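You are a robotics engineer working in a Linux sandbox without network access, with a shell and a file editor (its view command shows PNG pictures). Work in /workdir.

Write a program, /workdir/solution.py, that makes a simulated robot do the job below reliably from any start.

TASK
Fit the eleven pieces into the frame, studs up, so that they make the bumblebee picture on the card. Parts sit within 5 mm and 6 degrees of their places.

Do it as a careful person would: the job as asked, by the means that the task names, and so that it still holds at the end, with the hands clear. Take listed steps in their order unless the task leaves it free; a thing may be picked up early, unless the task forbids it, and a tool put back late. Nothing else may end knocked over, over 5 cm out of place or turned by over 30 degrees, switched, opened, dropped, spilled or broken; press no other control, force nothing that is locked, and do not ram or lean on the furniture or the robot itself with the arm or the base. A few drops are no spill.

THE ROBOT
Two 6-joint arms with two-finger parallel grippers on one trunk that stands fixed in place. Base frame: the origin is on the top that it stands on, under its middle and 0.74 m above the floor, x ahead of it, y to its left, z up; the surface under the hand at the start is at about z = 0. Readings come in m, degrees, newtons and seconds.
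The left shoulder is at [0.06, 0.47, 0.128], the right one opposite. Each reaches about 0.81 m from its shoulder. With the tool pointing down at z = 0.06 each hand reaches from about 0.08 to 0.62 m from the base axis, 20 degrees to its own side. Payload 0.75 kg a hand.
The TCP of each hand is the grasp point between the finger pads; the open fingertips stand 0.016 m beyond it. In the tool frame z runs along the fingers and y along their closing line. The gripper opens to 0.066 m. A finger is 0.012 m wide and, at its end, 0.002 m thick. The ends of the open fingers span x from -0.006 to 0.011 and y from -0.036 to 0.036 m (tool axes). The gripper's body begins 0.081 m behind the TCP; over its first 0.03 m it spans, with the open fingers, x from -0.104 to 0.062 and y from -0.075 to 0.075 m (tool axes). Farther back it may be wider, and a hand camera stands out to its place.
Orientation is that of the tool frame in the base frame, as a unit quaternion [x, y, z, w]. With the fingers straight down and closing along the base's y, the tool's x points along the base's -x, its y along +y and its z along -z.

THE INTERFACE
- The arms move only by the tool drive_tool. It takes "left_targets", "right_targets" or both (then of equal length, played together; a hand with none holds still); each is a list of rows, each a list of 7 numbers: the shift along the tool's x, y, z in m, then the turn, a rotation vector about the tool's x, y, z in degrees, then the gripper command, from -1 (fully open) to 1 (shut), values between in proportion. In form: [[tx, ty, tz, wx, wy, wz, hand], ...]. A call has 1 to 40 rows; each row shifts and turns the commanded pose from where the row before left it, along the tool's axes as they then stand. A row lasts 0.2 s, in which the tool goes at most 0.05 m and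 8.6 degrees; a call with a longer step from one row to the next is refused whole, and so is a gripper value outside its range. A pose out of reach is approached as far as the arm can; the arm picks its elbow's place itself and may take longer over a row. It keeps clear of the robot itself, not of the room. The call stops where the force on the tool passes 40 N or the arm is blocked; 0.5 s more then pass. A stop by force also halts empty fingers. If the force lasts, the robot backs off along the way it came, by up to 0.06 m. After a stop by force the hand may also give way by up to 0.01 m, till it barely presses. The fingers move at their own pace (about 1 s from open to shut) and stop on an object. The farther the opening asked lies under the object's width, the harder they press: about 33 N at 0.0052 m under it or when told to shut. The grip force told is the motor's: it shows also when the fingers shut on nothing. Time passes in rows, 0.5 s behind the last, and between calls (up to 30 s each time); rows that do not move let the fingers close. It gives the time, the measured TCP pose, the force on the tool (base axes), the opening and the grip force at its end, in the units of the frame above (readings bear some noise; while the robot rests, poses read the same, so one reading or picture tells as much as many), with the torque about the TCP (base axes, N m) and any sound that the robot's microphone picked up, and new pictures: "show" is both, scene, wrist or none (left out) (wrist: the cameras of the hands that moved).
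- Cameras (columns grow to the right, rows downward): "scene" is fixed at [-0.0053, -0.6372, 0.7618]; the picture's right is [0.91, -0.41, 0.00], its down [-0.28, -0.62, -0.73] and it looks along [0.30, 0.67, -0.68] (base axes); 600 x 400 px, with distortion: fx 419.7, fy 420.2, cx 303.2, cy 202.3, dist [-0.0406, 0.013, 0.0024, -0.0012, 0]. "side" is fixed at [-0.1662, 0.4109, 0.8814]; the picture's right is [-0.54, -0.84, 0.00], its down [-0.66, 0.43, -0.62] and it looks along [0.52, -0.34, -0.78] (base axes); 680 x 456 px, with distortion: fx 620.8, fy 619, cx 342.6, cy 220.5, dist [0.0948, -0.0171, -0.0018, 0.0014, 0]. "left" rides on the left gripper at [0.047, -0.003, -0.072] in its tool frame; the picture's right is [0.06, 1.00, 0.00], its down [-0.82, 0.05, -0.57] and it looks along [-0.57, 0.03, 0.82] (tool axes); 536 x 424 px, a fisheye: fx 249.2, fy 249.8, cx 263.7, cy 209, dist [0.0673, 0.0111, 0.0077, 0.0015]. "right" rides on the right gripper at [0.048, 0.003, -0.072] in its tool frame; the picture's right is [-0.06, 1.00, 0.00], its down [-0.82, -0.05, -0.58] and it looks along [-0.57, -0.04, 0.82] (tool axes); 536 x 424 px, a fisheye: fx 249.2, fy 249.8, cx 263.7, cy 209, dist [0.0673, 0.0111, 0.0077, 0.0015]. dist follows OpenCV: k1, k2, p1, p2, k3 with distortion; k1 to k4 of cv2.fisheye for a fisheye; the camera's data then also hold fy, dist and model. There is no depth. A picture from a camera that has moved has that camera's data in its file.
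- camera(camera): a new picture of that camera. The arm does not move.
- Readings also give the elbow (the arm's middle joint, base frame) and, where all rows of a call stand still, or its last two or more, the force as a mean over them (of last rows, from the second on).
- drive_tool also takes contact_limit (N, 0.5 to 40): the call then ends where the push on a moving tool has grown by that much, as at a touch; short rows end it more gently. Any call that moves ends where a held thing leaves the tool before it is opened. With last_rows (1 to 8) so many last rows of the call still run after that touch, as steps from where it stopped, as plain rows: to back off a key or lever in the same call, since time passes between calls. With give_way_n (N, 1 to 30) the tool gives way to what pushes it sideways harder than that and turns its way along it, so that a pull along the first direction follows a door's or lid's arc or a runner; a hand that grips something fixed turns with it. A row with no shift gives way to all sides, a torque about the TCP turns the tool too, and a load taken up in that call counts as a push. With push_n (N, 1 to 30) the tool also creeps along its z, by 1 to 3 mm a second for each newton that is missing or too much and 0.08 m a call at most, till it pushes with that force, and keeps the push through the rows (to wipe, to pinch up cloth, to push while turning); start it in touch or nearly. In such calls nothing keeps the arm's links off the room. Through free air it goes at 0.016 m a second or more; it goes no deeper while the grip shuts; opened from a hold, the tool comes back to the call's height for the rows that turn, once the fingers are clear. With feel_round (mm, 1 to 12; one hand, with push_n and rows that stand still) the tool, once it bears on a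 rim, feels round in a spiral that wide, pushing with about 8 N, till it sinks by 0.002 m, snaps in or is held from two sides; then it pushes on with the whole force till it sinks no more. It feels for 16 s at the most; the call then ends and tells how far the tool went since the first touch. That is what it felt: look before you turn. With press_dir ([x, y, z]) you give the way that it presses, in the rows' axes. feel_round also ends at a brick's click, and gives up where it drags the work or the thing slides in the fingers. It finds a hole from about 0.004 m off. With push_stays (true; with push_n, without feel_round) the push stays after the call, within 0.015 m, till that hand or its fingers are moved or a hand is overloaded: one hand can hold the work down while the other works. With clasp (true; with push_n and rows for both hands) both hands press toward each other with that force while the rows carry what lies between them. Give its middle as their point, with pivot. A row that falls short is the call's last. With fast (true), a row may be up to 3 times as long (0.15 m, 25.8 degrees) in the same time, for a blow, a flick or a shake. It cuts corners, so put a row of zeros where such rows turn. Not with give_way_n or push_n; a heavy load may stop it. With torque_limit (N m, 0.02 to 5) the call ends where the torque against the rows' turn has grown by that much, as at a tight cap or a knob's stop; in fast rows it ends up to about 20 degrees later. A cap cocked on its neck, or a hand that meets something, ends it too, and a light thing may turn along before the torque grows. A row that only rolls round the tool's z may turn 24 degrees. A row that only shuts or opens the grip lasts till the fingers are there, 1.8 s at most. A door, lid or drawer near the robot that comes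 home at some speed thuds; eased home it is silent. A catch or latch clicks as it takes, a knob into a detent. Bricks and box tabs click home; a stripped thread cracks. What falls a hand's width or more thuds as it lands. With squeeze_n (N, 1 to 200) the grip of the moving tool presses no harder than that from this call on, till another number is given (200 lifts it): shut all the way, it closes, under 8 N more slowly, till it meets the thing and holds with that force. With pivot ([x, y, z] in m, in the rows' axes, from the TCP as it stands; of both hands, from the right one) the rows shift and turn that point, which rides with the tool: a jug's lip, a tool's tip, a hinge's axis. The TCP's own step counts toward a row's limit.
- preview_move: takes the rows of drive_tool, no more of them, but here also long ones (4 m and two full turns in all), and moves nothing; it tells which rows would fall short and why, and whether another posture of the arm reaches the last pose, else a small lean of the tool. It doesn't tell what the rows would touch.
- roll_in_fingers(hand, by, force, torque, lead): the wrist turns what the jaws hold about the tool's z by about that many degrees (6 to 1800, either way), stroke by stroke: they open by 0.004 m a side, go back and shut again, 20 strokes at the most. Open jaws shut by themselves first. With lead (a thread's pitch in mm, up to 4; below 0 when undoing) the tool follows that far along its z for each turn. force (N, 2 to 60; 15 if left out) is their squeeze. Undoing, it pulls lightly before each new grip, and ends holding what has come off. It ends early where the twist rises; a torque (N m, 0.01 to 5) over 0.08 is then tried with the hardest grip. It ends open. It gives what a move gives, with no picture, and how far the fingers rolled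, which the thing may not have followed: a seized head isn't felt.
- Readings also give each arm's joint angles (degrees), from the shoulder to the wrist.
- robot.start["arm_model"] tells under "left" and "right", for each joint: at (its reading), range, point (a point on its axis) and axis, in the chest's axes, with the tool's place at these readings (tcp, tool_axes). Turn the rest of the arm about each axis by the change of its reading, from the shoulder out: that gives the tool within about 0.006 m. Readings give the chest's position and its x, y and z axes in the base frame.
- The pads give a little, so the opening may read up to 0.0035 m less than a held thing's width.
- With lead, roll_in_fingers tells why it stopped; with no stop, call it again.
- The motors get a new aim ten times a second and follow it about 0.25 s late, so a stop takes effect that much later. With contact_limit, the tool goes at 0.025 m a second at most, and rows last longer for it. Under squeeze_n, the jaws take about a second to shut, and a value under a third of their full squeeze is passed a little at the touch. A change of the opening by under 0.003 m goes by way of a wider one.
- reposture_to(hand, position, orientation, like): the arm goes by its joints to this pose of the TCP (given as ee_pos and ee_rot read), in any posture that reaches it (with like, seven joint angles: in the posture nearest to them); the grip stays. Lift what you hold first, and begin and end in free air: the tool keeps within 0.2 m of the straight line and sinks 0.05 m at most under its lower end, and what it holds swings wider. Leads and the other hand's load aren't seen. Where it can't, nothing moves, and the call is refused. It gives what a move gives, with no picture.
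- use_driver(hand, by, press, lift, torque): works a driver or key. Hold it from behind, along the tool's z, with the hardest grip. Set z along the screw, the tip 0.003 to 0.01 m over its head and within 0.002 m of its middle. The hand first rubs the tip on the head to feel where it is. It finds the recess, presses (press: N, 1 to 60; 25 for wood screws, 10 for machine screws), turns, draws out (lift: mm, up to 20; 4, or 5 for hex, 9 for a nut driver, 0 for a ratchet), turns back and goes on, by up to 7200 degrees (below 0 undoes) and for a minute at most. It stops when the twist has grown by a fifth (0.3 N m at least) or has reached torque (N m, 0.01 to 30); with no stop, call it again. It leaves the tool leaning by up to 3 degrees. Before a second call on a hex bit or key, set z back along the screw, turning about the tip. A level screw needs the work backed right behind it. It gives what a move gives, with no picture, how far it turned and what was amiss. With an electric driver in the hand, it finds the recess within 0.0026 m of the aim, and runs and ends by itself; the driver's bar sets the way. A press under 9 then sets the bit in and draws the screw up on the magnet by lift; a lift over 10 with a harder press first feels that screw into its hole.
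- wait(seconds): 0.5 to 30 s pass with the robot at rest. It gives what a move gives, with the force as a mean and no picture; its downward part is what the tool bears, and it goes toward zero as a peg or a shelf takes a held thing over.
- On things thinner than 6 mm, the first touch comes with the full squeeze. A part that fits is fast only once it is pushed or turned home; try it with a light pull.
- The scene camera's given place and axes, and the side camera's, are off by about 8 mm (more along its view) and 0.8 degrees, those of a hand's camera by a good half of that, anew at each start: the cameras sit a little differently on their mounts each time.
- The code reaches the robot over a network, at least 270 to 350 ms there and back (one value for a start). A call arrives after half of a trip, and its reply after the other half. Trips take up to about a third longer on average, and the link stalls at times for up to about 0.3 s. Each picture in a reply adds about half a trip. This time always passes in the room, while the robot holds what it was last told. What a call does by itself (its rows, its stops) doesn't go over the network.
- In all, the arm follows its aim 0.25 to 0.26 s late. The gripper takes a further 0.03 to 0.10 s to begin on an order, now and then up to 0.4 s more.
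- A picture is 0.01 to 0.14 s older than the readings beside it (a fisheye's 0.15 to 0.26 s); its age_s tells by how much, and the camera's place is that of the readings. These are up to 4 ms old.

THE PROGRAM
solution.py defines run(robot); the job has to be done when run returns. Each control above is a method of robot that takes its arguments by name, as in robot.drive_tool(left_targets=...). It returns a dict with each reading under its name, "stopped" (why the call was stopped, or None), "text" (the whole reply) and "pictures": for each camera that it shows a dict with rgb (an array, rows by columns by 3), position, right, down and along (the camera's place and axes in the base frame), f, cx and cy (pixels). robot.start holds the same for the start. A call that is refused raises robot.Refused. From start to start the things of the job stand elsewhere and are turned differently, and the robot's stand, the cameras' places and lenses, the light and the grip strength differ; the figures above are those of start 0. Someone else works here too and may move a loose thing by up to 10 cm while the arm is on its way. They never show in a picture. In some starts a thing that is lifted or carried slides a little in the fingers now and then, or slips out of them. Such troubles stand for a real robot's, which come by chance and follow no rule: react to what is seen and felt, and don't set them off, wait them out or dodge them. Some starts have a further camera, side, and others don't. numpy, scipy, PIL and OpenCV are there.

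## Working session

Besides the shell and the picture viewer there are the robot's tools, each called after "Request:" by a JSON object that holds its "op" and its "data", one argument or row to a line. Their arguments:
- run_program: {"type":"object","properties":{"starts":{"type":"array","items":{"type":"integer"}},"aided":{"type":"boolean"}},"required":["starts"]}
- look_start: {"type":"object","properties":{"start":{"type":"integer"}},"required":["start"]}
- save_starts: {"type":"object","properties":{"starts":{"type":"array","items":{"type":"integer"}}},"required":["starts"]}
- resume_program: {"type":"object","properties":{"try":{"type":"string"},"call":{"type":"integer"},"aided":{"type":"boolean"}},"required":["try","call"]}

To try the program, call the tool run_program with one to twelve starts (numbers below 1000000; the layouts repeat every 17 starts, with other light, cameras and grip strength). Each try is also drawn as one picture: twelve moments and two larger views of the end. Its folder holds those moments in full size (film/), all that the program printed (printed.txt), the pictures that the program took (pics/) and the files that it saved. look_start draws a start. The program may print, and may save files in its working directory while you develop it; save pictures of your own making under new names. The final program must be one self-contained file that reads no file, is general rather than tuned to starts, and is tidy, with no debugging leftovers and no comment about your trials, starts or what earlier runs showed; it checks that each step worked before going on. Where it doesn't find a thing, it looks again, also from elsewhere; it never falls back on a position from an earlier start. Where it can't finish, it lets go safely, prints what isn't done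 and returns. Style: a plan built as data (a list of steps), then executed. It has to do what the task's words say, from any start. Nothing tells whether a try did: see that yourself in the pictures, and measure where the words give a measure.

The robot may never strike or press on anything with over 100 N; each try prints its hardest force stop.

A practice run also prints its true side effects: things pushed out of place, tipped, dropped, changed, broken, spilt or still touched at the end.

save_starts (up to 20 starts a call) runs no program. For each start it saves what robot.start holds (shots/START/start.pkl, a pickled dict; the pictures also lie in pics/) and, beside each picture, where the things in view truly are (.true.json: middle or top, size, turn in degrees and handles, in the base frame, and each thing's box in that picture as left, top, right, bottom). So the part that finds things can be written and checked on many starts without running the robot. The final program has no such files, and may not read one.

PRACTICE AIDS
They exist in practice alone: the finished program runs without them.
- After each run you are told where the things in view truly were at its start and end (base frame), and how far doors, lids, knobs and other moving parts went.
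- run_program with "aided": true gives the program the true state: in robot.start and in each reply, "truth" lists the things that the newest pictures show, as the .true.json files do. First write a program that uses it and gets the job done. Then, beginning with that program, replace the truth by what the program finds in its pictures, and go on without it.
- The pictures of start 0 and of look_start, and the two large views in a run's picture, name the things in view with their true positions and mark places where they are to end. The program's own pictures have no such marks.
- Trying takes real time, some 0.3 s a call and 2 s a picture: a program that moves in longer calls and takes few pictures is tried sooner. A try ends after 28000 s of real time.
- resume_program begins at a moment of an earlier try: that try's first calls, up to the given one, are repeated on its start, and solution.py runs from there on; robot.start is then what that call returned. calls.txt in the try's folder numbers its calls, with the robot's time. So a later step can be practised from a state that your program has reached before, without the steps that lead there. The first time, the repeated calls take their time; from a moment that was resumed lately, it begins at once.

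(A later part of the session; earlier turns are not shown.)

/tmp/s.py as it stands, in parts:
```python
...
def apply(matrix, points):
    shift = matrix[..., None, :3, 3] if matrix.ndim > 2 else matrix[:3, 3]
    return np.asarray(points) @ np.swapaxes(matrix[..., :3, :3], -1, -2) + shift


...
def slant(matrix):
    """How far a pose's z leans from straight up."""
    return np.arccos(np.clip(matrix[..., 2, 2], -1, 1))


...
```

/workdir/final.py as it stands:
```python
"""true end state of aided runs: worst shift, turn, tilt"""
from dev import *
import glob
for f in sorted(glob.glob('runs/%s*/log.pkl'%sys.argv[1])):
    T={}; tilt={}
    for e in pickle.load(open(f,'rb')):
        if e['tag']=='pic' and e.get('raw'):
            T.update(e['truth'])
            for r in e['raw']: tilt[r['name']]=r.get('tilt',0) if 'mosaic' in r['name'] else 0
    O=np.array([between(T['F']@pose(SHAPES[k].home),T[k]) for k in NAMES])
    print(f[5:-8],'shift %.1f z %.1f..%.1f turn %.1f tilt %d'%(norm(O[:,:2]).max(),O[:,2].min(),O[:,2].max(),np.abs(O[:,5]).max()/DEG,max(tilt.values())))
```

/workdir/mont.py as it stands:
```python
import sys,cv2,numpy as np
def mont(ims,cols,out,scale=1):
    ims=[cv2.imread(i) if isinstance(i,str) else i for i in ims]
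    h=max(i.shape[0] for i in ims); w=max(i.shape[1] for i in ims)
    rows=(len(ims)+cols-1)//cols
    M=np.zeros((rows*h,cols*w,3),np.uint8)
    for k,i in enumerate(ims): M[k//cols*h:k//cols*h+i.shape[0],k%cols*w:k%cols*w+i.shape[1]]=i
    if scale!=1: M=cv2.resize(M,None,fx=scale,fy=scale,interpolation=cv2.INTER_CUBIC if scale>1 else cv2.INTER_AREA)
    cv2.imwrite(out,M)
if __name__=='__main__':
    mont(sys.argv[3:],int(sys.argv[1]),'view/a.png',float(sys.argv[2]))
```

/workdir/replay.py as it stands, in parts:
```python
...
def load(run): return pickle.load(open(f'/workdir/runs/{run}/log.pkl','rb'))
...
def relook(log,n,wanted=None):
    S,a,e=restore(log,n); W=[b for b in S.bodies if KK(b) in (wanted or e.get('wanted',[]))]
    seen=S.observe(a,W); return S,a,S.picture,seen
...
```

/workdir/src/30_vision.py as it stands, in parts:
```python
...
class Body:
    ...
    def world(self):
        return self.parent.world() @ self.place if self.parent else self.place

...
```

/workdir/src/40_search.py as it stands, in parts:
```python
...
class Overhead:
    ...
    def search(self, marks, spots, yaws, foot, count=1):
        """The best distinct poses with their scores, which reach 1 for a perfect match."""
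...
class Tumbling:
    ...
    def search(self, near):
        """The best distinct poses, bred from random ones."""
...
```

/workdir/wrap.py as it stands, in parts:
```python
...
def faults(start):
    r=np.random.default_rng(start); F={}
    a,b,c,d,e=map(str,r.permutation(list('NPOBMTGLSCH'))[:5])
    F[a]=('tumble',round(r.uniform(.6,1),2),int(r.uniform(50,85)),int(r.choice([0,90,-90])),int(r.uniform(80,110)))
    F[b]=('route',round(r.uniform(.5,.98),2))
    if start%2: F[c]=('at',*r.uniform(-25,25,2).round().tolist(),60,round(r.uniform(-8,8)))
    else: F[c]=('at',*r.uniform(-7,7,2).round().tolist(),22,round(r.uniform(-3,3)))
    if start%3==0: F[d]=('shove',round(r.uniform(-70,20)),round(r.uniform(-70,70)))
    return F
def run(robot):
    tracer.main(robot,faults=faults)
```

```bash
cd /workdir && grep -E "TROUBLE|PLAN|RIGHT|NORIGHTING|TUMBLE|NUDGE|NOGRIP|SHOVE" runs/023_start234/trace.txt | cut -c1-200 | tail -n +26 | uniq -f1 -c | head -40; for s in 224 227 229 233; do echo == $s; grep -E "FAULTS|TROUBLE|RIGHT|NORIGHTING|MISSING|TUMBLE|NUDGE|NOGRIP|SHOVE" runs/023_start$s/trace.txt | cut -c1-230; done
```

```text
      1 1297.9 TROUBLE the frame is nowhere to be seen
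      1 1426.1 NOGRIP S [282.   2.  18.  82.   1.]
      1 1426.1 TROUBLE no hand can grip or nudge the square piece where it lies
      1 1540.3 NOGRIP S [282.   2.  18.  82.   1.]
      1 1540.3 TROUBLE no hand can grip or nudge the square piece where it lies
      1 1654.8 NOGRIP S [282.   2.  18.  82.   1.]
      1 1654.8 TROUBLE no hand can grip or nudge the square piece where it lies
      1 1771.0 NOGRIP S [282.   2.  18.  82.   1.]
      1 1771.0 TROUBLE no hand can grip or nudge the square piece where it lies
      1 1887.9 NOGRIP S [282.   1.  18.  82.   1.]
      1 1887.9 TROUBLE no hand can grip or nudge the square piece where it lies
== 224
   0.0 FAULTS {'S': ('tumble', 0.97, 62, 0, 85), 'T': ('route', 0.61), 'B': ('at', 6.0, -3.0, 22, 0)}
 329.8 TROUBLE staged drop
 473.2 TROUBLE the right arm did not get there: stopped in row 8 (right hand): the held thing left the tool; the commanded pose is now the measured one
 476.8   look#63 r F176/192 C133/136 S79/86 G23/23 P49/50 O57/74 B51/66 N67/67 hand moved [0.2 1.  0.8]  MISSING T true [ 127. -203.    9.] tilt 180 glimpse [ 132. -205.   28.] 4.3s
 480.8 RIGHT T left w23 open 41 at [15.  0.  5.] hand slant 45 lean 0 z 12 from [ 128. -201.   17.   86.  180.] | rest [ 240. -159.   56.   90.   80.] hand slant 55 lean 0 z 71 0.3s
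 532.5 RIGHT T right w23 open 41 at [24.  0.  9.] hand slant 75 lean -0 z 78 from [ 241. -168.   54. -103.   90.] | rest [ 240. -180.    9.   60.    0.] hand slant 15 lean 0 z 18 0.5s
 660.4 TROUBLE the right arm did not get there: stopped in row 8 (right hand): the held thing left the tool; the commanded pose is now the measured one
 667.3   look#86 r F199/200 C138/138 S92/98 P47/48 B!7/7 N97/99 hand moved [0.3 0.4 0.9]  MISSING G true [ 304. -291.   18.] tilt 0 glimpse [327. -35.  66.] 4.8s
 672.4   look#87 r F231/232 C!12/12 S121/123 P89/89 T97/97 O115/116 M62/62 B94/94 N111/111 hand moved [-0.5 -1.2  0.8]  MISSING G true [ 304. -291.   18.] tilt 0 glimpse [283.  61.  55.] 5.9s
 678.4   look#88 r F106/108 H105/114 S109/109 P93/93 T83/83 O114/114 M74/74 B103/103 N48/48 hand moved [-0.1 -0.2  0.1]  MISSING G true [ 304. -291.   18.] tilt 0 glimpse [244. -34.  52.] 5.3s
 683.7   look#89 r F199/200 S97/97 P68/68 T61/63 O52/52 M45/45 B113/113 N89/89 hand moved [ 0.4 -1.3 -0.3]  MISSING G true [ 304. -291.   18.] tilt 0 glimpse [352. -12.  59.] 8.5s
 692.7   look#90 r F105/108 S126/127 O!12/12 M57/57 B109/109 N84/84 hand moved [-0.   1.   0.9]  MISSING G true [ 304. -291.   18.] tilt 0 glimpse [354. -20.  47.] 6.5s
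 850.4 TUMBLE S 42 [413.  -4.  85.  36.  71.]
 853.9 TROUBLE staged drop
== 227
   0.0 FAULTS {'T': ('tumble', 0.74, 51, 0, 83), 'N': ('route', 0.59), 'H': ('at', -6.0, 20.0, 60, -1)}
  71.0 TROUBLE staged drop
  76.6   look#12 l F!178/223 P30/30 B187/200 hand moved [-0.3  0.1 -0.2]  MISSING N true [388. 239.  26.] tilt 24 glimpse [389. 238.  26.] 5.3s
 201.1 TROUBLE the right arm did not get there: stopped in row 12 (right hand): the held thing left the tool; the commanded pose is now the measured one
 444.6 TUMBLE T 31 [ 320.  -21.   77. -120.   11.]
 447.6 TROUBLE staged drop
 450.7   look#62 r F220/223 P104/106 O109/118 M78/78 B110/110 N100/100 hand moved [ 1.4 -2.2 -0.2]  MISSING T true [277. -14.  21.] tilt 90 glimpse [286. -18.  24.] 6.0s
 455.6 RIGHT T right w18 open 36 at [12.  5.  9.] hand slant 2 lean -0 z 27 from [295. -17.  22. -96.  90.] | rest [273. -30.  17.  90.  45.] hand slant 45 lean -45 z 27 0.9s
 465.4   look#64 r F85/96 C127/132 P88/89 O121/121 M!2/2 B121/121 N56/56 hand moved [ 0.7  0.1 -0.7]  MISSING T true [277. -14.  21.] tilt 90 glimpse [283. -11.  23.] 4.4s
 465.4 TROUBLE the straight piece does not show
 474.1 RIGHT T left w18 open 36 at [-12.   5.   9.] hand slant 2 lean -0 z 26 from [289. -16.  22. -95.  90.] | rest [273.  -0.  17.  90.  45.] hand slant 45 lean 45 z 27 0.7s
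 492.1   look#67 l F17/17 O79/79 B23/23 N40/40 hand moved [-0.4 -0.   0.3]  MISSING T true [277. -14.  21.] tilt 90 glimpse [296. -36.  80.] 4.1s
 492.1 TROUBLE the straight piece does not show
 504.5 RIGHT T right w18 open 36 at [12.  5.  9.] hand slant 1 lean -1 z 25 from [289. -15.  20. -95.  91.] | rest [273. -60.  17.  90.  45.] hand slant 45 lean 45 z 27 1.0s
 743.0 TROUBLE the square piece is not where it was seen before
 840.9   look#110 r F79/97 L62/68 G54/62 P57/58 T!9/9 O39/45 B!10/10 N90/90 hand moved [-0.2 -0.3  0.4]  MISSING C true [236. -60.  18.] tilt 0 glimpse [237. -59.  24.] 4.6s
 928.2 TROUBLE staged drop
== 229
   0.0 FAULTS {'L': ('tumble', 0.88, 62, 90, 103), 'P': ('route', 0.73), 'T': ('at', -24.0, 4.0, 60, 7)}
 118.9 TROUBLE staged drop
 257.6   look#38 l M81/83 hand moved [ 0.1 -0.2 -0.1]  MISSING B true [278. 347.  18.] tilt 0 2.6s
 257.6 TROUBLE the branched piece does not show
 261.3 TROUBLE the left arm did not get there: stopped in row 1 (left hand): the held thing left the tool; the commanded pose is now the measured one
 426.6 TROUBLE staged drop
 448.1 TROUBLE the fingers have no room beside the straight piece
 530.7   look#73 r C20/20 hand moved [ 0.1  0.  -0.1]  MISSING G true [  86. -237.    9.] tilt 180 3.4s
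 530.7 TROUBLE the long stepped piece does not show
 534.4 TROUBLE the right arm did not get there: stopped in row 1 (right hand): the held thing left the tool; the commanded pose is now the measured one
 545.4 RIGHT G right w23 open 41 at [-25. -12.   6.] hand slant 30 lean 0 z 10 from [  82. -233.   16. -110.  180.] | rest [ 179. -240.   54.  180.   70.] hand slant 80 lean 0 z 79 0.7s
 583.6   look#80 r C41/56 G!5/17 hand moved [ 0.2  0.1 -1.1]  MISSING G true [ 214. -240.   18.] tilt 0 glimpse [ 254. -240.   52.] 4.0s
 665.5 TUMBLE L 32 [252. -95.  77. -27.  30.]
 668.6 TROUBLE staged drop
 872.9 TROUBLE the left arm did not get there: stopped in row 9 (left hand): the held thing left the tool; the commanded pose is now the measured one
== 233
   0.0 FAULTS {'N': ('tumble', 0.68, 67, -90, 104), 'M': ('route', 0.88), 'O': ('at', -1.0, -3.0, 60, 5)}
  72.8 TUMBLE N 37 [ 321.   91.   98. -126.   45.]
  75.9 TROUBLE staged drop
 220.3 TROUBLE staged drop
 226.6 RIGHT O left w47 open 65 at [-12. -12.   9.] hand slant 37 lean 0 z 45 from [367.  31.  31.  58.  37.] | rest [360. 180.   9.   0.   0.] hand slant 0 lean 0 z 18 1.3s
 433.3 TROUBLE staged drop
 510.7   look#69 r L158/159 G69/88 hand moved [-0.2 -0.3  0.4]  MISSING T true [ 318. -319.   18.] tilt 0 2.8s
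 510.7 TROUBLE the straight piece does not show
 514.4 TROUBLE the right arm did not get there: stopped in row 1 (right hand): the held thing left the tool; the commanded pose is now the measured one
 694.5 TROUBLE the left hand is empty
```

```bash
cd /workdir && export OMP_NUM_THREADS=1 OPENBLAS_NUM_THREADS=1 && cat > t41.py <<'EOF'
# looks after a drop: what is seen of the wanted piece
from replay import *
import glob,re
for f in sorted(glob.glob('runs/023_*/trace.txt')):
    run=f[5:-10]
    if '234' in run: continue
    L=open(f).read().split('\n'); N=[]; after=False
    for l in L:
        if 'TROUBLE' in l: after=True
        m=re.search(r'look#(\d+)',l)
        if m and (after or 'MISSING' in l): N.append(int(m.group(1))); after=False
    log=load(run); out=[]
    for n in N:
        S,a,p,seen=relook(log,n); e=[e for e in log if e.get('n')==n][0]
        for k in e['wanted']:
            if k=='F': continue
            b=S.pieces[k]; out.append('%d%s:%s'%(n,k,'%.0f,%.0f,%.0f'%(*apply(b.world(),b.shape.middle)[:2],slant(b.world())/DEG) if b in seen else '--'))
    print(run[-3:],*out,flush=True)
EOF
(SRC=/workdir/old/src_023 timeout 560 python t41.py > o0.txt 2>&1 &); timeout 560 python t41.py > o1.txt 2>&1; sleep 10; wc o0.txt o1.txt; git diff --no-index --word-diff=plain o0.txt o1.txt | tail -n +5 | cut -c1-400; grep -o "\-\-" o0.txt | wc -l;  grep -o "\-\-" o1.txt | wc -l
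```

```text
  11   71  777 o0.txt
  11   71  777 o1.txt
  22  142 1554 total
18
18bash: git: command not found
grep: warning: stray \ before -
grep: warning: stray \ before -
```

```bash
cd /workdir && diff o0.txt o1.txt; echo "diff rc $?"; cat o1.txt; pgrep -af t41
```

```text
6c6
< 229 19P:229,143,18 38B:-- 39B:282,346,0 61T:381,-1,0 63T:381,-1,1 73G:-- 74G:82,-233,180 80G:-- 92L:246,-95,16 118H:398,237,0
---
> 229 19P:229,143,18 38B:-- 39B:282,346,0 61T:381,-1,0 63T:381,-0,1 73G:-- 74G:82,-233,180 80G:-- 92L:246,-95,16 118H:398,237,0
diff rc 1
224 44B:301,26,14 63T:-- 86G:-- 87G:-- 88G:-- 89G:-- 90G:-- 110S:421,2,20
225 28O:305,28,90 52M:194,153,0 70G:385,-242,0 102C:333,126,19
226 14N:344,-54,0 56G:284,-147,0 82C:204,-39,0
227 12N:-- 29P:264,11,0 62T:-- 64T:-- 65T:281,-15,90 67T:-- 68T:281,-15,91 98S:244,257,0 110C:-- 124H:461,71,0
228 12N:149,-107,1 35O:249,-77,0 66G:255,-450,0 78L:359,-177,179 83L:-- 89L:-- 108S:312,8,0
229 19P:229,143,18 38B:-- 39B:282,346,0 61T:381,-1,0 63T:381,-0,1 73G:-- 74G:82,-233,180 80G:-- 92L:246,-95,16 118H:398,237,0
230 35B:-- 47M:333,153,0 67G:342,-12,0 101H:330,291,0
231 19P:294,-23,26 47M:242,151,15 74L:115,-209,0
232 40B:328,122,16 105H:391,149,0
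233 12N:379,151,19 35O:363,34,37 59M:280,72,0 69T:-- 70T:320,-315,0 93L:120,62,0
235 21P:406,40,0 43B:356,99,0 102H:466,104,10
```

```bash
cd /workdir && python - <<'EOF'
s=open('wrap.py').read()
s=s.replace("    return F\n","    if start>235: F={a:F[a],'TGLSCH'[start%6]:('shove',round(r.uniform(-60,20)),round(r.uniform(-70,70)))}\n    return F\n")
open('wrap.py','w').write(s)
EOF
cp wrap.py solution.py; cat solution.py; awk 'length>120 {print FILENAME":"FNR": "length": "$0}' src/*.py; df -h /workdir | tail -1
```

```text
import sys; sys.path.insert(0,'/workdir')
import tracer, numpy as np
def faults(start):
    r=np.random.default_rng(start); F={}
    a,b,c,d,e=map(str,r.permutation(list('NPOBMTGLSCH'))[:5])
    F[a]=('tumble',round(r.uniform(.6,1),2),int(r.uniform(50,85)),int(r.choice([0,90,-90])),int(r.uniform(80,110)))
    F[b]=('route',round(r.uniform(.5,.98),2))
    if start%2: F[c]=('at',*r.uniform(-25,25,2).round().tolist(),60,round(r.uniform(-8,8)))
    else: F[c]=('at',*r.uniform(-7,7,2).round().tolist(),22,round(r.uniform(-3,3)))
    if start%3==0: F[d]=('shove',round(r.uniform(-70,20)),round(r.uniform(-70,70)))
    if start>235: F={a:F[a],'TGLSCH'[start%6]:('shove',round(r.uniform(-60,20)),round(r.uniform(-70,70)))}
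    return F
def run(robot):
    tracer.main(robot,faults=faults)
/dev/vda        252G   13G   69G  16% /
```

Request:
{"op": "run_program", "data": {
  "starts": [234,236,237,238,239,240,241],
  "aided": true
}}

```text
start 234: the program ran to its end; ended at 866 s after 440 calls; force stops 0; side effects: none; picture: runs/024_start234/film.png
truly, at the start (base frame, m): mosaic frame middle [0.328, -0.006, 0.018], turned 82.0 degrees; hooked mosaic piece middle [0.414, 0.18, 0.018], turned 6.0 degrees; chunky mosaic piece middle [0.09, -0.158, 0.009], turned 34.0 degrees; square mosaic piece middle [0.107, 0.22, 0.009], turned 147.0 degrees; large corner mosaic piece middle [0.461, -0.484, 0.009], turned 94.0 degrees; long stepped mosaic piece middle [0.43, -0.303, 0.018], turned 134.0 degrees; pronged mosaic piece middle [0.266, 0.187, 0.018], turned -60.0 degrees; straight mosaic piece middle [0.249, -0.205, 0.018], turned -152.0 degrees; short stepped mosaic piece middle [0.312, -0.336, 0.018], turned 140.0 degrees; small corner mosaic piece middle [0.52, 0.428, 0.009], turned -80.0 degrees; branched mosaic piece middle [0.36, 0.285, 0.018], turned -5.0 degrees; notched mosaic piece middle [0.232, 0.3, 0.018], turned -61.0 degrees; grey project board middle [0.345, 0.005, 0.007], turned -90.0 degrees; red t-shirt middle [0.315, 0.699, 0.024], its own corners (two of the hem, then the upper outer ends) [[0.345, 0.706, 0.001], [0.323, 0.718, 0.001], [0.266, 0.675, 0.001], [0.331, 0.779, 0.007]], the middle of its top edge [0.316, 0.638, 0.01], 23% lying open
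truly, at the end (base frame, m): mosaic frame middle [0.328, -0.006, 0.018], turned 82.0 degrees; hooked mosaic piece middle [0.284, -0.071, 0.026], turned 83.0 degrees; chunky mosaic piece middle [0.287, -0.048, 0.026], turned 82.0 degrees; square mosaic piece middle [0.282, 0.0, 0.026], turned 82.0 degrees; large corner mosaic piece middle [0.302, 0.058, 0.026], turned 82.0 degrees; long stepped mosaic piece middle [0.308, 0.021, 0.026], turned 82.0 degrees; pronged mosaic piece middle [0.351, 0.063, 0.026], turned 83.0 degrees; straight mosaic piece middle [0.334, -0.054, 0.026], turned 83.0 degrees; short stepped mosaic piece middle [0.353, 0.003, 0.026], turned 83.0 degrees; small corner mosaic piece middle [0.366, -0.082, 0.026], turned 83.0 degrees; branched mosaic piece middle [0.372, -0.035, 0.026], turned 83.0 degrees; notched mosaic piece middle [0.384, 0.047, 0.026], turned 83.0 degrees; red t-shirt middle [0.315, 0.699, 0.024], its own corners (two of the hem, then the upper outer ends) [[0.345, 0.706, 0.001], [0.323, 0.718, 0.001], [0.266, 0.675, 0.001], [0.331, 0.779, 0.007]], the middle of its top edge [0.316, 0.638, 0.01], 23% lying open; teal t-shirt middle [0.072, 0.708, 0.028], its own corners (two of the hem, then the upper outer ends) [[0.037, 0.746, 0.002], [0.097, 0.733, 0.002], [0.114, 0.773, 0.011], [0.006, 0.686, 0.001]], the middle of its top edge [0.098, 0.652, 0.015], 20% lying open
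Trouble: staged drop.
Trouble: staged drop.
Trouble: the straight piece is not where it was seen before.
Trouble: staged drop.
Trouble: the left arm did not get there: stopped in row 1 (left hand): the held thing left the tool; the commanded pose is now the measured one.
Trouble: the hooked piece does not show.
Trouble: the frame does not show.
All eleven pieces lie in their places.
t=866 pics 122

start 236: the program ran to its end; ended at 1156 s after 540 calls; force stops 0; side effects: none; picture: runs/024_start236/film.png
truly, at the start (base frame, m): mosaic frame middle [0.375, 0.021, 0.018], turned 94.0 degrees; hooked mosaic piece middle [0.436, 0.263, 0.018], turned 3.0 degrees; chunky mosaic piece middle [0.149, 0.058, 0.009], turned -1.0 degrees; square mosaic piece middle [0.219, 0.054, 0.018], turned -179.0 degrees; large corner mosaic piece middle [0.583, -0.348, 0.009], turned 160.0 degrees; long stepped mosaic piece middle [0.25, -0.338, 0.018], turned 112.0 degrees; pronged mosaic piece middle [0.345, 0.195, 0.018], turned -180.0 degrees; straight mosaic piece middle [0.441, -0.238, 0.018], turned 164.0 degrees; short stepped mosaic piece middle [0.354, -0.227, 0.018], turned -89.0 degrees; small corner mosaic piece middle [0.525, 0.284, 0.009], turned -140.0 degrees; branched mosaic piece middle [0.306, 0.34, 0.018], turned -55.0 degrees; notched mosaic piece middle [0.244, 0.208, 0.018], turned 4.0 degrees; grey project board middle [0.345, 0.005, 0.007], turned -90.0 degrees; picture card middle [0.63, 0.005, 0.133], turned -90.0 degrees
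truly, at the end (base frame, m): mosaic frame middle [0.375, 0.021, 0.018], turned 94.0 degrees; hooked mosaic piece middle [0.346, -0.052, 0.026], turned 94.0 degrees; chunky mosaic piece middle [0.343, -0.029, 0.026], turned 94.0 degrees; square mosaic piece middle [0.328, 0.017, 0.026], turned 94.0 degrees; large corner mosaic piece middle [0.336, 0.077, 0.026], turned 94.0 degrees; long stepped mosaic piece middle [0.35, 0.043, 0.026], turned 94.0 degrees; pronged mosaic piece middle [0.383, 0.093, 0.026], turned 94.0 degrees; straight mosaic piece middle [0.391, -0.025, 0.026], turned 95.0 degrees; short stepped mosaic piece middle [0.399, 0.035, 0.026], turned 94.0 degrees; small corner mosaic piece middle [0.429, -0.046, 0.026], turned 94.0 degrees; branched mosaic piece middle [0.425, 0.001, 0.026], turned 94.0 degrees; notched mosaic piece middle [0.419, 0.084, 0.026], turned 94.0 degrees; red t-shirt middle [0.315, 0.699, 0.024], its own corners (two of the hem, then the upper outer ends) [[0.345, 0.706, 0.001], [0.323, 0.718, 0.001], [0.266, 0.676, 0.001], [0.331, 0.779, 0.007]], the middle of its top edge [0.316, 0.638, 0.01], 23% lying open; teal t-shirt middle [0.072, 0.708, 0.028], its own corners (two of the hem, then the upper outer ends) [[0.037, 0.747, 0.002], [0.097, 0.733, 0.002], [0.113, 0.773, 0.011], [0.006, 0.686, 0.001]], the middle of its top edge [0.098, 0.652, 0.015], 20% lying open
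Trouble: the left arm did not get there: stopped in row 1 (left hand): the held thing left the tool; the commanded pose is now the measured one.
Trouble: the branched piece does not show.
Trouble: the right arm did not get there: stopped in row 9 (right hand): the held thing left the tool; the commanded pose is now the measured one.
Trouble: the frame does not show.
Trouble: staged drop.
Trouble: the square piece is not where it was seen before.
Trouble: the chunky piece does not show.
Trouble: the chunky piece does not show.
All eleven pieces lie in their places.
t=1156 pics 144

start 237: the program ran to its end; ended at 745 s after 375 calls; force stops 0; side effects: none; picture: runs/024_start237/film.png
truly, at the start (base frame, m): mosaic frame middle [0.37, -0.034, 0.018], turned 6.0 degrees; hooked mosaic piece middle [0.462, 0.276, 0.018], turned 93.0 degrees; chunky mosaic piece middle [0.344, -0.308, 0.018], turned -72.0 degrees; square mosaic piece middle [0.223, 0.309, 0.018], turned -102.0 degrees; large corner mosaic piece middle [0.267, -0.204, 0.018], turned 85.0 degrees; long stepped mosaic piece middle [0.119, -0.145, 0.009], turned 79.0 degrees; pronged mosaic piece middle [0.083, 0.183, 0.009], turned -18.0 degrees; straight mosaic piece middle [0.422, -0.21, 0.018], turned 33.0 degrees; short stepped mosaic piece middle [0.666, -0.244, 0.009], turned 0.0 degrees; small corner mosaic piece middle [0.419, 0.194, 0.018], turned -3.0 degrees; branched mosaic piece middle [0.323, 0.342, 0.018], turned 5.0 degrees; notched mosaic piece middle [0.133, 0.318, 0.009], turned 178.0 degrees; red t-shirt middle [0.315, 0.699, 0.024], its own corners (two of the hem, then the upper outer ends) [[0.345, 0.706, 0.001], [0.323, 0.718, 0.001], [0.266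, 0.675, 0.001], [0.331, 0.779, 0.007]], the middle of its top edge [0.316, 0.638, 0.01], 23% lying open; grey project board middle [0.345, 0.005, 0.007], turned -90.0 degrees
truly, at the end (base frame, m): mosaic frame middle [0.37, -0.034, 0.018], turned 6.0 degrees; hooked mosaic piece middle [0.295, -0.006, 0.026], turned 6.0 degrees; chunky mosaic piece middle [0.319, -0.004, 0.026], turned 6.0 degrees; square mosaic piece middle [0.365, 0.012, 0.026], turned 6.0 degrees; large corner mosaic piece middle [0.425, 0.008, 0.026], turned 6.0 degrees; long stepped mosaic piece middle [0.391, -0.009, 0.026], turned 6.0 degrees; pronged mosaic piece middle [0.442, -0.039, 0.026], turned 6.0 degrees; straight mosaic piece middle [0.324, -0.052, 0.026], turned 6.0 degrees; short stepped mosaic piece middle [0.384, -0.057, 0.026], turned 6.0 degrees; small corner mosaic piece middle [0.304, -0.089, 0.026], turned 6.0 degrees; branched mosaic piece middle [0.351, -0.084, 0.026], turned 6.0 degrees; notched mosaic piece middle [0.434, -0.076, 0.026], turned 6.0 degrees; red t-shirt middle [0.315, 0.699, 0.024], its own corners (two of the hem, then the upper outer ends) [[0.345, 0.706, 0.001], [0.323, 0.718, 0.001], [0.266, 0.675, 0.001], [0.331, 0.779, 0.007]], the middle of its top edge [0.316, 0.638, 0.01], 23% lying open; teal t-shirt middle [0.072, 0.708, 0.028], its own corners (two of the hem, then the upper outer ends) [[0.037, 0.746, 0.002], [0.097, 0.733, 0.002], [0.114, 0.773, 0.011], [0.006, 0.686, 0.001]], the middle of its top edge [0.098, 0.652, 0.015], 20% lying open
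Trouble: the short stepped piece is not where it was seen before.
Trouble: staged drop.
All eleven pieces lie in their places.
t=745 pics 105

start 238: the program ran to its end; ended at 774 s after 384 calls; force stops 0; side effects: none; picture: runs/024_start238/film.png
truly, at the start (base frame, m): mosaic frame middle [0.365, 0.005, 0.018], turned -90.0 degrees; hooked mosaic piece middle [0.226, 0.236, 0.018], turned 14.0 degrees; chunky mosaic piece middle [0.357, -0.158, 0.018], turned -91.0 degrees; square mosaic piece middle [0.221, 0.091, 0.018], turned -86.0 degrees; large corner mosaic piece middle [0.445, -0.32, 0.018], turned -90.0 degrees; long stepped mosaic piece middle [0.298, -0.328, 0.018], turned 23.0 degrees; pronged mosaic piece middle [0.311, 0.236, 0.018], turned -25.0 degrees; straight mosaic piece middle [0.241, -0.184, 0.018], turned 115.0 degrees; short stepped mosaic piece middle [0.154, -0.125, 0.009], turned 27.0 degrees; small corner mosaic piece middle [0.429, 0.357, 0.018], turned -172.0 degrees; branched mosaic piece middle [0.435, 0.193, 0.018], turned 11.0 degrees; notched mosaic piece middle [0.326, 0.347, 0.018], turned 66.0 degrees; grey project board middle [0.345, 0.005, 0.007], turned -90.0 degrees; picture card middle [0.623, 0.024, 0.133], turned -89.0 degrees; red t-shirt middle [0.315, 0.699, 0.024], its own corners (two of the hem, then the upper outer ends) [[0.345, 0.706, 0.001], [0.323, 0.718, 0.001], [0.266, 0.676, 0.001], [0.331, 0.779, 0.007]], the middle of its top edge [0.316, 0.638, 0.01], 23% lying open
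truly, at the end (base frame, m): mosaic frame middle [0.365, 0.005, 0.018], turned -90.0 degrees; hooked mosaic piece middle [0.399, 0.077, 0.026], turned -90.0 degrees; chunky mosaic piece middle [0.4, 0.052, 0.026], turned -90.0 degrees; square mosaic piece middle [0.412, 0.005, 0.026], turned -90.0 degrees; large corner mosaic piece middle [0.4, -0.054, 0.026], turned -90.0 degrees; long stepped mosaic piece middle [0.388, -0.019, 0.026], turned -90.0 degrees; pronged mosaic piece middle [0.352, -0.067, 0.026], turned -90.0 degrees; straight mosaic piece middle [0.352, 0.052, 0.026], turned -90.0 degrees; short stepped mosaic piece middle [0.341, -0.007, 0.026], turned -90.0 degrees; small corner mosaic piece middle [0.317, 0.076, 0.026], turned -90.0 degrees; branched mosaic piece middle [0.317, 0.028, 0.026], turned -90.0 degrees; notched mosaic piece middle [0.317, -0.055, 0.026], turned -90.0 degrees; red t-shirt middle [0.315, 0.699, 0.024], its own corners (two of the hem, then the upper outer ends) [[0.345, 0.706, 0.001], [0.323, 0.718, 0.001], [0.266, 0.676, 0.001], [0.331, 0.779, 0.007]], the middle of its top edge [0.316, 0.638, 0.01], 23% lying open; teal t-shirt middle [0.072, 0.708, 0.028], its own corners (two of the hem, then the upper outer ends) [[0.037, 0.747, 0.002], [0.097, 0.733, 0.002], [0.113, 0.773, 0.011], [0.006, 0.686, 0.001]], the middle of its top edge [0.098, 0.652, 0.015], 20% lying open
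Trouble: the notched piece does not show.
Trouble: staged drop.
All eleven pieces lie in their places.
t=774 pics 109

start 239: the program ran to its end; ended at 733 s after 393 calls; force stops 0; side effects: none; picture: runs/024_start239/film.png
truly, at the start (base frame, m): mosaic frame middle [0.317, -0.002, 0.018], turned -90.0 degrees; hooked mosaic piece middle [0.404, 0.448, 0.009], turned 86.0 degrees; chunky mosaic piece middle [0.204, -0.181, 0.018], turned 49.0 degrees; square mosaic piece middle [0.358, 0.182, 0.018], turned 123.0 degrees; large corner mosaic piece middle [0.428, -0.337, 0.018], turned 146.0 degrees; long stepped mosaic piece middle [0.225, -0.304, 0.018], turned 75.0 degrees; pronged mosaic piece middle [0.272, 0.184, 0.018], turned -105.0 degrees; straight mosaic piece middle [0.369, -0.208, 0.018], turned -92.0 degrees; short stepped mosaic piece middle [0.297, -0.174, 0.018], turned 76.0 degrees; small corner mosaic piece middle [0.254, 0.448, 0.009], turned -179.0 degrees; branched mosaic piece middle [0.312, 0.305, 0.018], turned 2.0 degrees; notched mosaic piece middle [0.169, 0.347, 0.018], turned 87.0 degrees; red t-shirt middle [0.265, 0.699, 0.024], its own corners (two of the hem, then the upper outer ends) [[0.295, 0.706, 0.001], [0.273, 0.718, 0.001], [0.216, 0.675, 0.001], [0.281, 0.779, 0.007]], the middle of its top edge [0.266, 0.638, 0.01], 23% lying open
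truly, at the end (base frame, m): mosaic frame middle [0.317, -0.002, 0.018], turned -90.0 degrees; hooked mosaic piece middle [0.352, 0.069, 0.026], turned -90.0 degrees; chunky mosaic piece middle [0.352, 0.045, 0.026], turned -90.0 degrees; square mosaic piece middle [0.364, -0.002, 0.026], turned -90.0 degrees; large corner mosaic piece middle [0.351, -0.062, 0.026], turned -91.0 degrees; long stepped mosaic piece middle [0.34, -0.026, 0.026], turned -90.0 degrees; pronged mosaic piece middle [0.303, -0.074, 0.026], turned -90.0 degrees; straight mosaic piece middle [0.305, 0.045, 0.026], turned -90.0 degrees; short stepped mosaic piece middle [0.292, -0.015, 0.026], turned -90.0 degrees; small corner mosaic piece middle [0.269, 0.068, 0.026], turned -90.0 degrees; branched mosaic piece middle [0.269, 0.021, 0.026], turned -90.0 degrees; notched mosaic piece middle [0.268, -0.063, 0.026], turned -90.0 degrees; red t-shirt middle [0.265, 0.699, 0.024], its own corners (two of the hem, then the upper outer ends) [[0.295, 0.706, 0.001], [0.273, 0.718, 0.001], [0.216, 0.675, 0.001], [0.281, 0.779, 0.007]], the middle of its top edge [0.266, 0.638, 0.01], 23% lying open; teal t-shirt middle [0.022, 0.708, 0.028], its own corners (two of the hem, then the upper outer ends) [[-0.013, 0.746, 0.002], [0.047, 0.733, 0.002], [0.064, 0.773, 0.011], [-0.044, 0.686, 0.001]], the middle of its top edge [0.048, 0.652, 0.015], 20% lying open
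Trouble: staged drop.
Trouble: the frame does not show.
All eleven pieces lie in their places.
t=733 pics 113

start 240: the program ran to its end; ended at 751 s after 373 calls; force stops 0; side effects: none; picture: runs/024_start240/film.png
truly, at the start (base frame, m): mosaic frame middle [0.33, 0.017, 0.018], turned 85.0 degrees; hooked mosaic piece middle [0.507, 0.389, 0.009], turned -168.0 degrees; chunky mosaic piece middle [-0.001, -0.223, 0.009], turned -89.0 degrees; square mosaic piece middle [0.075, 0.077, 0.009], turned -128.0 degrees; large corner mosaic piece middle [0.325, -0.289, 0.018], turned 87.0 degrees; long stepped mosaic piece middle [0.213, -0.197, 0.018], turned 107.0 degrees; pronged mosaic piece middle [0.246, 0.198, 0.018], turned 98.0 degrees; straight mosaic piece middle [0.426, -0.264, 0.018], turned 87.0 degrees; short stepped mosaic piece middle [0.336, -0.193, 0.018], turned -38.0 degrees; small corner mosaic piece middle [0.376, 0.181, 0.018], turned 175.0 degrees; branched mosaic piece middle [0.487, 0.281, 0.009], turned 96.0 degrees; notched mosaic piece middle [0.092, 0.289, 0.009], turned -55.0 degrees; grey project board middle [0.295, 0.005, 0.007], turned -90.0 degrees; picture card middle [0.58, 0.005, 0.133], turned -90.0 degrees
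truly, at the end (base frame, m): mosaic frame middle [0.33, 0.017, 0.018], turned 85.0 degrees; hooked mosaic piece middle [0.29, -0.051, 0.026], turned 85.0 degrees; chunky mosaic piece middle [0.291, -0.027, 0.026], turned 85.0 degrees; square mosaic piece middle [0.284, 0.021, 0.026], turned 85.0 degrees; large corner mosaic piece middle [0.3, 0.08, 0.026], turned 85.0 degrees; long stepped mosaic piece middle [0.309, 0.043, 0.026], turned 86.0 degrees; pronged mosaic piece middle [0.348, 0.088, 0.026], turned 86.0 degrees; straight mosaic piece middle [0.339, -0.03, 0.026], turned 85.0 degrees; short stepped mosaic piece middle [0.355, 0.028, 0.026], turned 86.0 degrees; small corner mosaic piece middle [0.372, -0.057, 0.026], turned 85.0 degrees; branched mosaic piece middle [0.376, -0.01, 0.026], turned 85.0 degrees; notched mosaic piece middle [0.384, 0.073, 0.026], turned 85.0 degrees; red t-shirt middle [0.265, 0.699, 0.024], its own corners (two of the hem, then the upper outer ends) [[0.295, 0.706, 0.001], [0.273, 0.718, 0.001], [0.216, 0.675, 0.001], [0.281, 0.779, 0.007]], the middle of its top edge [0.266, 0.638, 0.01], 23% lying open; teal t-shirt middle [0.022, 0.708, 0.028], its own corners (two of the hem, then the upper outer ends) [[-0.013, 0.746, 0.002], [0.047, 0.733, 0.002], [0.064, 0.773, 0.011], [-0.044, 0.686, 0.001]], the middle of its top edge [0.048, 0.652, 0.015], 20% lying open
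Trouble: the square piece is not where it was seen before.
Trouble: the right arm did not get there: stopped in row 38 (right hand): the held thing left the tool; the commanded pose is now the measured one.
Trouble: staged drop.
All eleven pieces lie in their places.
t=751 pics 107

start 241: the program ran to its end; ended at 885 s after 440 calls; force stops 0; side effects: none; picture: runs/024_start241/film.png
truly, at the start (base frame, m): mosaic frame middle [0.365, 0.005, 0.018], turned -90.0 degrees; hooked mosaic piece middle [0.452, 0.214, 0.018], turned -89.0 degrees; chunky mosaic piece middle [0.385, -0.227, 0.018], turned -169.0 degrees; square mosaic piece middle [0.227, 0.02, 0.018], turned 148.0 degrees; large corner mosaic piece middle [0.09, -0.306, 0.009], turned -98.0 degrees; long stepped mosaic piece middle [0.281, -0.326, 0.018], turned -74.0 degrees; pronged mosaic piece middle [0.345, 0.317, 0.018], turned 98.0 degrees; straight mosaic piece middle [0.167, -0.223, 0.009], turned 91.0 degrees; short stepped mosaic piece middle [0.535, -0.301, 0.009], turned -149.0 degrees; small corner mosaic piece middle [0.374, 0.164, 0.018], turned -94.0 degrees; branched mosaic piece middle [0.417, 0.443, 0.009], turned 20.0 degrees; notched mosaic piece middle [0.252, 0.258, 0.018], turned -47.0 degrees; grey project board middle [0.345, 0.005, 0.007], turned -90.0 degrees; picture card middle [0.63, 0.005, 0.133], turned -90.0 degrees
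truly, at the end (base frame, m): mosaic frame middle [0.365, 0.005, 0.018], turned -90.0 degrees; hooked mosaic piece middle [0.4, 0.076, 0.026], turned -90.0 degrees; chunky mosaic piece middle [0.401, 0.052, 0.026], turned -90.0 degrees; square mosaic piece middle [0.412, 0.004, 0.026], turned -90.0 degrees; large corner mosaic piece middle [0.4, -0.055, 0.026], turned -90.0 degrees; long stepped mosaic piece middle [0.388, -0.02, 0.026], turned -90.0 degrees; pronged mosaic piece middle [0.353, -0.067, 0.026], turned -90.0 degrees; straight mosaic piece middle [0.353, 0.052, 0.026], turned -90.0 degrees; short stepped mosaic piece middle [0.341, -0.007, 0.026], turned -90.0 degrees; small corner mosaic piece middle [0.317, 0.075, 0.026], turned -90.0 degrees; branched mosaic piece middle [0.317, 0.028, 0.026], turned -90.0 degrees; notched mosaic piece middle [0.317, -0.056, 0.026], turned -90.0 degrees; red t-shirt middle [0.315, 0.699, 0.024], its own corners (two of the hem, then the upper outer ends) [[0.345, 0.706, 0.001], [0.323, 0.718, 0.001], [0.266, 0.676, 0.001], [0.331, 0.779, 0.007]], the middle of its top edge [0.316, 0.638, 0.01], 23% lying open; teal t-shirt middle [0.072, 0.708, 0.028], its own corners (two of the hem, then the upper outer ends) [[0.037, 0.747, 0.002], [0.097, 0.733, 0.002], [0.113, 0.773, 0.011], [0.006, 0.686, 0.001]], the middle of its top edge [0.098, 0.652, 0.015], 20% lying open
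Trouble: the branched piece is not where it was seen before.
Trouble: the left arm did not get there: stopped in row 9 (left hand): the held thing left the tool; the commanded pose is now the measured one.
Trouble: the left arm did not get there: stopped in row 10 (left hand): the held thing left the tool; the commanded pose is now the measured one.
Trouble: the frame has moved.
All eleven pieces lie in their places.
t=885 pics 119
```

```bash
cd /workdir && export OMP_NUM_THREADS=1 OPENBLAS_NUM_THREADS=1; python final.py 024; for s in 236 238; do echo == $s; grep -E "FAULTS|TROUBLE|RIGHT|NORIGHTING|MISSING|TUMBLE|NUDGE|NOGRIP|SHOVE" runs/024_start$s/trace.txt | cut -c1-230; done
```

```text
024_start234 shift 2.1 z -1.0..-1.0 turn 1.0 tilt 0
024_start236 shift 2.3 z -1.0..-1.0 turn 1.0 tilt 0
024_start237 shift 1.7 z -1.0..-1.0 turn 0.0 tilt 0
024_start238 shift 2.0 z -1.0..-1.0 turn 0.0 tilt 0
024_start239 shift 2.0 z -1.0..-1.0 turn 1.0 tilt 0
024_start240 shift 2.2 z -1.0..-1.0 turn 1.0 tilt 0
024_start241 shift 2.0 z -1.0..-1.0 turn 0.0 tilt 0
== 236
   0.0 FAULTS {'S': ('tumble', 0.64, 70, 90, 85), 'L': ('shove', -42, -43)}
 220.9   look#34 l H73/73 hand moved [-0.1  0.2  0.1]  MISSING B true [310. 343.  18.] tilt 0 2.8s
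 220.9 TROUBLE the branched piece does not show
 224.4 TROUBLE the left arm did not get there: stopped in row 1 (left hand): the held thing left the tool; the commanded pose is now the measured one
 484.3 TROUBLE the right arm did not get there: stopped in row 9 (right hand): the held thing left the tool; the commanded pose is now the measured one
 617.1 SHOVE ('shove', -42, -43)
 622.7   look#84 l L111/121 P!5/10 T!3/18 hand moved [-0.1 -1.3 -0.2]  off [-2.3 -0.5 59.4 -0.7  0.2  0.2] true [-42.4  44.   58.    0. ] held [ 1.2  0.  -0.1 -1.2 -0.2  0.3] MISSING F 4.4s
 622.7 TROUBLE the frame does not show
 731.9 TUMBLE S 30 [ 287.   25.   70. -158.   30.]
 734.9 TROUBLE staged drop
 739.9 RIGHT S right w47 open 65 at [ 0. 13.  6.] hand slant 30 lean -0 z 19 from [216. -16.  25.  24. 180.] | rest [ 220.  -18.   32. -120.   90.] hand slant 60 lean -0 z 46 0.4s
 790.6   look#104 r F!7/7 hand moved [0. 0. 0.]  MISSING S true [214. -15.  33.] tilt 90 glimpse [316. -66.  48.] 3.6s
 798.9 RIGHT S left w18 open 36 at [-16. -12.   9.] hand slant 32 lean -5 z 46 from [ 227.   -7.   38. -129.   85.] | rest [ 237.   -5.   24. -120.   40.] hand slant 50 lean -50 z 41 0.6s
 811.1 TROUBLE the square piece is not where it was seen before
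 815.8 RIGHT S right w47 open 65 at [ 0. 17. 11.] hand slant 32 lean 7 z 51 from [ 222.  -17.   34. -120.   91.] | rest [241. -59.  17. 120.  20.] hand slant 40 lean 0 z 33 0.8s
 919.2   look#119 r F126/154 C128/146 L56/56 G72/78 P65/66 T26/26 O79/80 B37/37 N89/89 hand moved [-0.4  0.2  0.2]  MISSING S true [328.  17.  26.] tilt 0 glimpse [327.  15.  34.] 4.8s
 939.4   look#121 l F60/61 S!19/19 L42/43 hand moved [-0.9 -1.5  1.3]  MISSING C true [149.  58.   9.] tilt 0 glimpse [150.  57.  21.] 3.9s
 939.4 TROUBLE the chunky piece does not show
 945.3   look#122 l F59/60 L37/37 G!19/19 P49/49 O!4/5 N51/51 hand moved [ 0.5  0.5 -0.1]  MISSING C true [149.  58.   9.] tilt 0 glimpse [149.  61.  21.] 3.7s
 979.1   look#124 l F24/24 S!18/18 L24/24 G!13/13 hand moved [-0.6 -0.2  0.3]  MISSING C true [149.  58.   9.] tilt 0 glimpse [150.  59.  23.] 3.8s
 979.1 TROUBLE the chunky piece does not show
 988.1   look#125 l F61/61 L37/37 G21/21 P48/49 O!4/4 N55/56 hand moved [ 0.3 -0.1 -0.4]  MISSING C true [149.  58.   9.] tilt 0 glimpse [148.  62.  16.] 3.7s
== 238
   0.0 FAULTS {'H': ('tumble', 0.74, 74, -90, 92), 'C': ('shove', -10, -12)}
  51.8   look#10 l H!10/26 P103/103 M131/133 hand moved [ 0.1  0.  -0. ]  MISSING N true [277. 318.  18.] tilt 0 glimpse [297. 338.  51.] 3.8s
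  51.8 TROUBLE the notched piece does not show
 628.9 SHOVE ('shove', -10, -12)
 701.0 TUMBLE H 34 [345. 125.  82. 129.  36.]
 704.3 TROUBLE staged drop
```

```bash
cd /workdir && grep -E "^ *(9[1-9][0-9]|10[0-5][0-9])\.[0-9] " runs/024_start236/trace.txt | grep -v "reach\|grip" | cut -c1-200; python mont.py 3 0.85 runs/024_start236/ov/{119,121,122,123,124,125}.jpg
```

```text
 913.4   look#118 r F104/119 C59/60 S93/93 L37/37 G48/50 P54/55 T!5/5 O82/82 B36/36 N48/48 hand moved [ 0.1 -0.   0.1]  off [-0.1 -1.  13.2  0.   0.2 -0. ] true [-0.7 -0.8 12.   0. ] held [-0.6 -0.   
 919.2   look#119 r F126/154 C128/146 L56/56 G72/78 P65/66 T26/26 O79/80 B37/37 N89/89 hand moved [-0.4  0.2  0.2]  MISSING S true [328.  17.  26.] tilt 0 glimpse [327.  15.  34.] 4.8s
 929.4   look#120 r F172/172 H78/82 C118/132 S76/84 L53/55 G73/75 P69/69 T123/124 O92/92 M72/72 B91/91 N84/84 hand moved [-1.7 -0.2 -1.3]  off [-0.3 -0.8  0.6 -0.1 -0.   0.3] true [-0.7 -0.8 -1.   0. 
 929.4 PLAN C left w47 at [-12. -12.] tilt 30 lean 0 cost 0.0 open 65 card 79 from [149.  59.   1.  -2.   0.] home
 939.4   look#121 l F60/61 S!19/19 L42/43 hand moved [-0.9 -1.5  1.3]  MISSING C true [149.  58.   9.] tilt 0 glimpse [150.  57.  21.] 3.9s
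 939.4 TROUBLE the chunky piece does not show
 945.3   look#122 l F59/60 L37/37 G!19/19 P49/49 O!4/5 N51/51 hand moved [ 0.5  0.5 -0.1]  MISSING C true [149.  58.   9.] tilt 0 glimpse [149.  61.  21.] 3.7s
 962.6   look#123 r C163/173 hand moved [ 0.3  1.8 -0.5]  1.7s
 962.6 PLAN C left w47 at [0. 0.] tilt 20 lean 0 cost 0.1 open 65 card 27 from [149.  58.   1.  -2.   0.] home
 979.1   look#124 l F24/24 S!18/18 L24/24 G!13/13 hand moved [-0.6 -0.2  0.3]  MISSING C true [149.  58.   9.] tilt 0 glimpse [150.  59.  23.] 3.8s
 979.1 TROUBLE the chunky piece does not show
 988.1   look#125 l F61/61 L37/37 G21/21 P48/49 O!4/4 N55/56 hand moved [ 0.3 -0.1 -0.4]  MISSING C true [149.  58.   9.] tilt 0 glimpse [148.  62.  16.] 3.7s
1005.2   look#126 r C163/173 hand moved [ 0.1  0.  -0. ]  2.0s
1005.2 PLAN C left w47 at [-12. -12.] tilt 30 lean 0 cost 0.0 open 65 card 79 from [149.  58.   1.  -2.   0.] home
1020.7   look#127 l F57/57 C151/151 S!18/18 L38/39 hand moved [-1.1 -0.1 -0.4]  1.6s
1027.0   look#128 l F!1/1 C137/138 hand moved [ 0.1  0.3 -0.1]  1.6s
1040.6   look#129 l F48/48 C100/104 S!18/18 L34/35 hand moved [0.2 0.1 0.5]  held [ 1.1 -0.1 -1.8  0.1  0.5 -1.3] 1.7s
1046.5   look#130 l F153/156 C100/101 S37/37 L77/81 G61/62 P60/60 T40/46 O28/29 M67/68 B!16/16 N!10/10 hand moved [ 0.3 -0.4 -2.6]  off [ 1.1  4.5 60.6  0.9 -0.4 -0.4] true [ 0.6  3.4 59.   0. ] held 
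1046.5     entry [-3.4  3.9] room 3.5
1054.6   look#131 l F103/112 C84/84 S62/62 L53/53 G69/70 P51/51 T50/54 O24/24 M66/66 B!17/17 N!2/2 hand moved [ 0.   0.2 -0.1]  off [-3.   1.4 21.5 -1.  -0.2  0.2] true [-3.5  1.7 19.   0. ] held [ 0.
1059.3   look#132 l F107/109 C82/82 S55/55 L44/45 G88/88 P43/43 T53/61 O20/20 M67/67 B21/21 N!1/1 hand moved [ 0.1  0.  -0.1]  off [-0.6 -1.2 12.4 -0.6 -0.5 -0. ] true [-0.7 -1.5 11.   0. ] held [ 0.8
```

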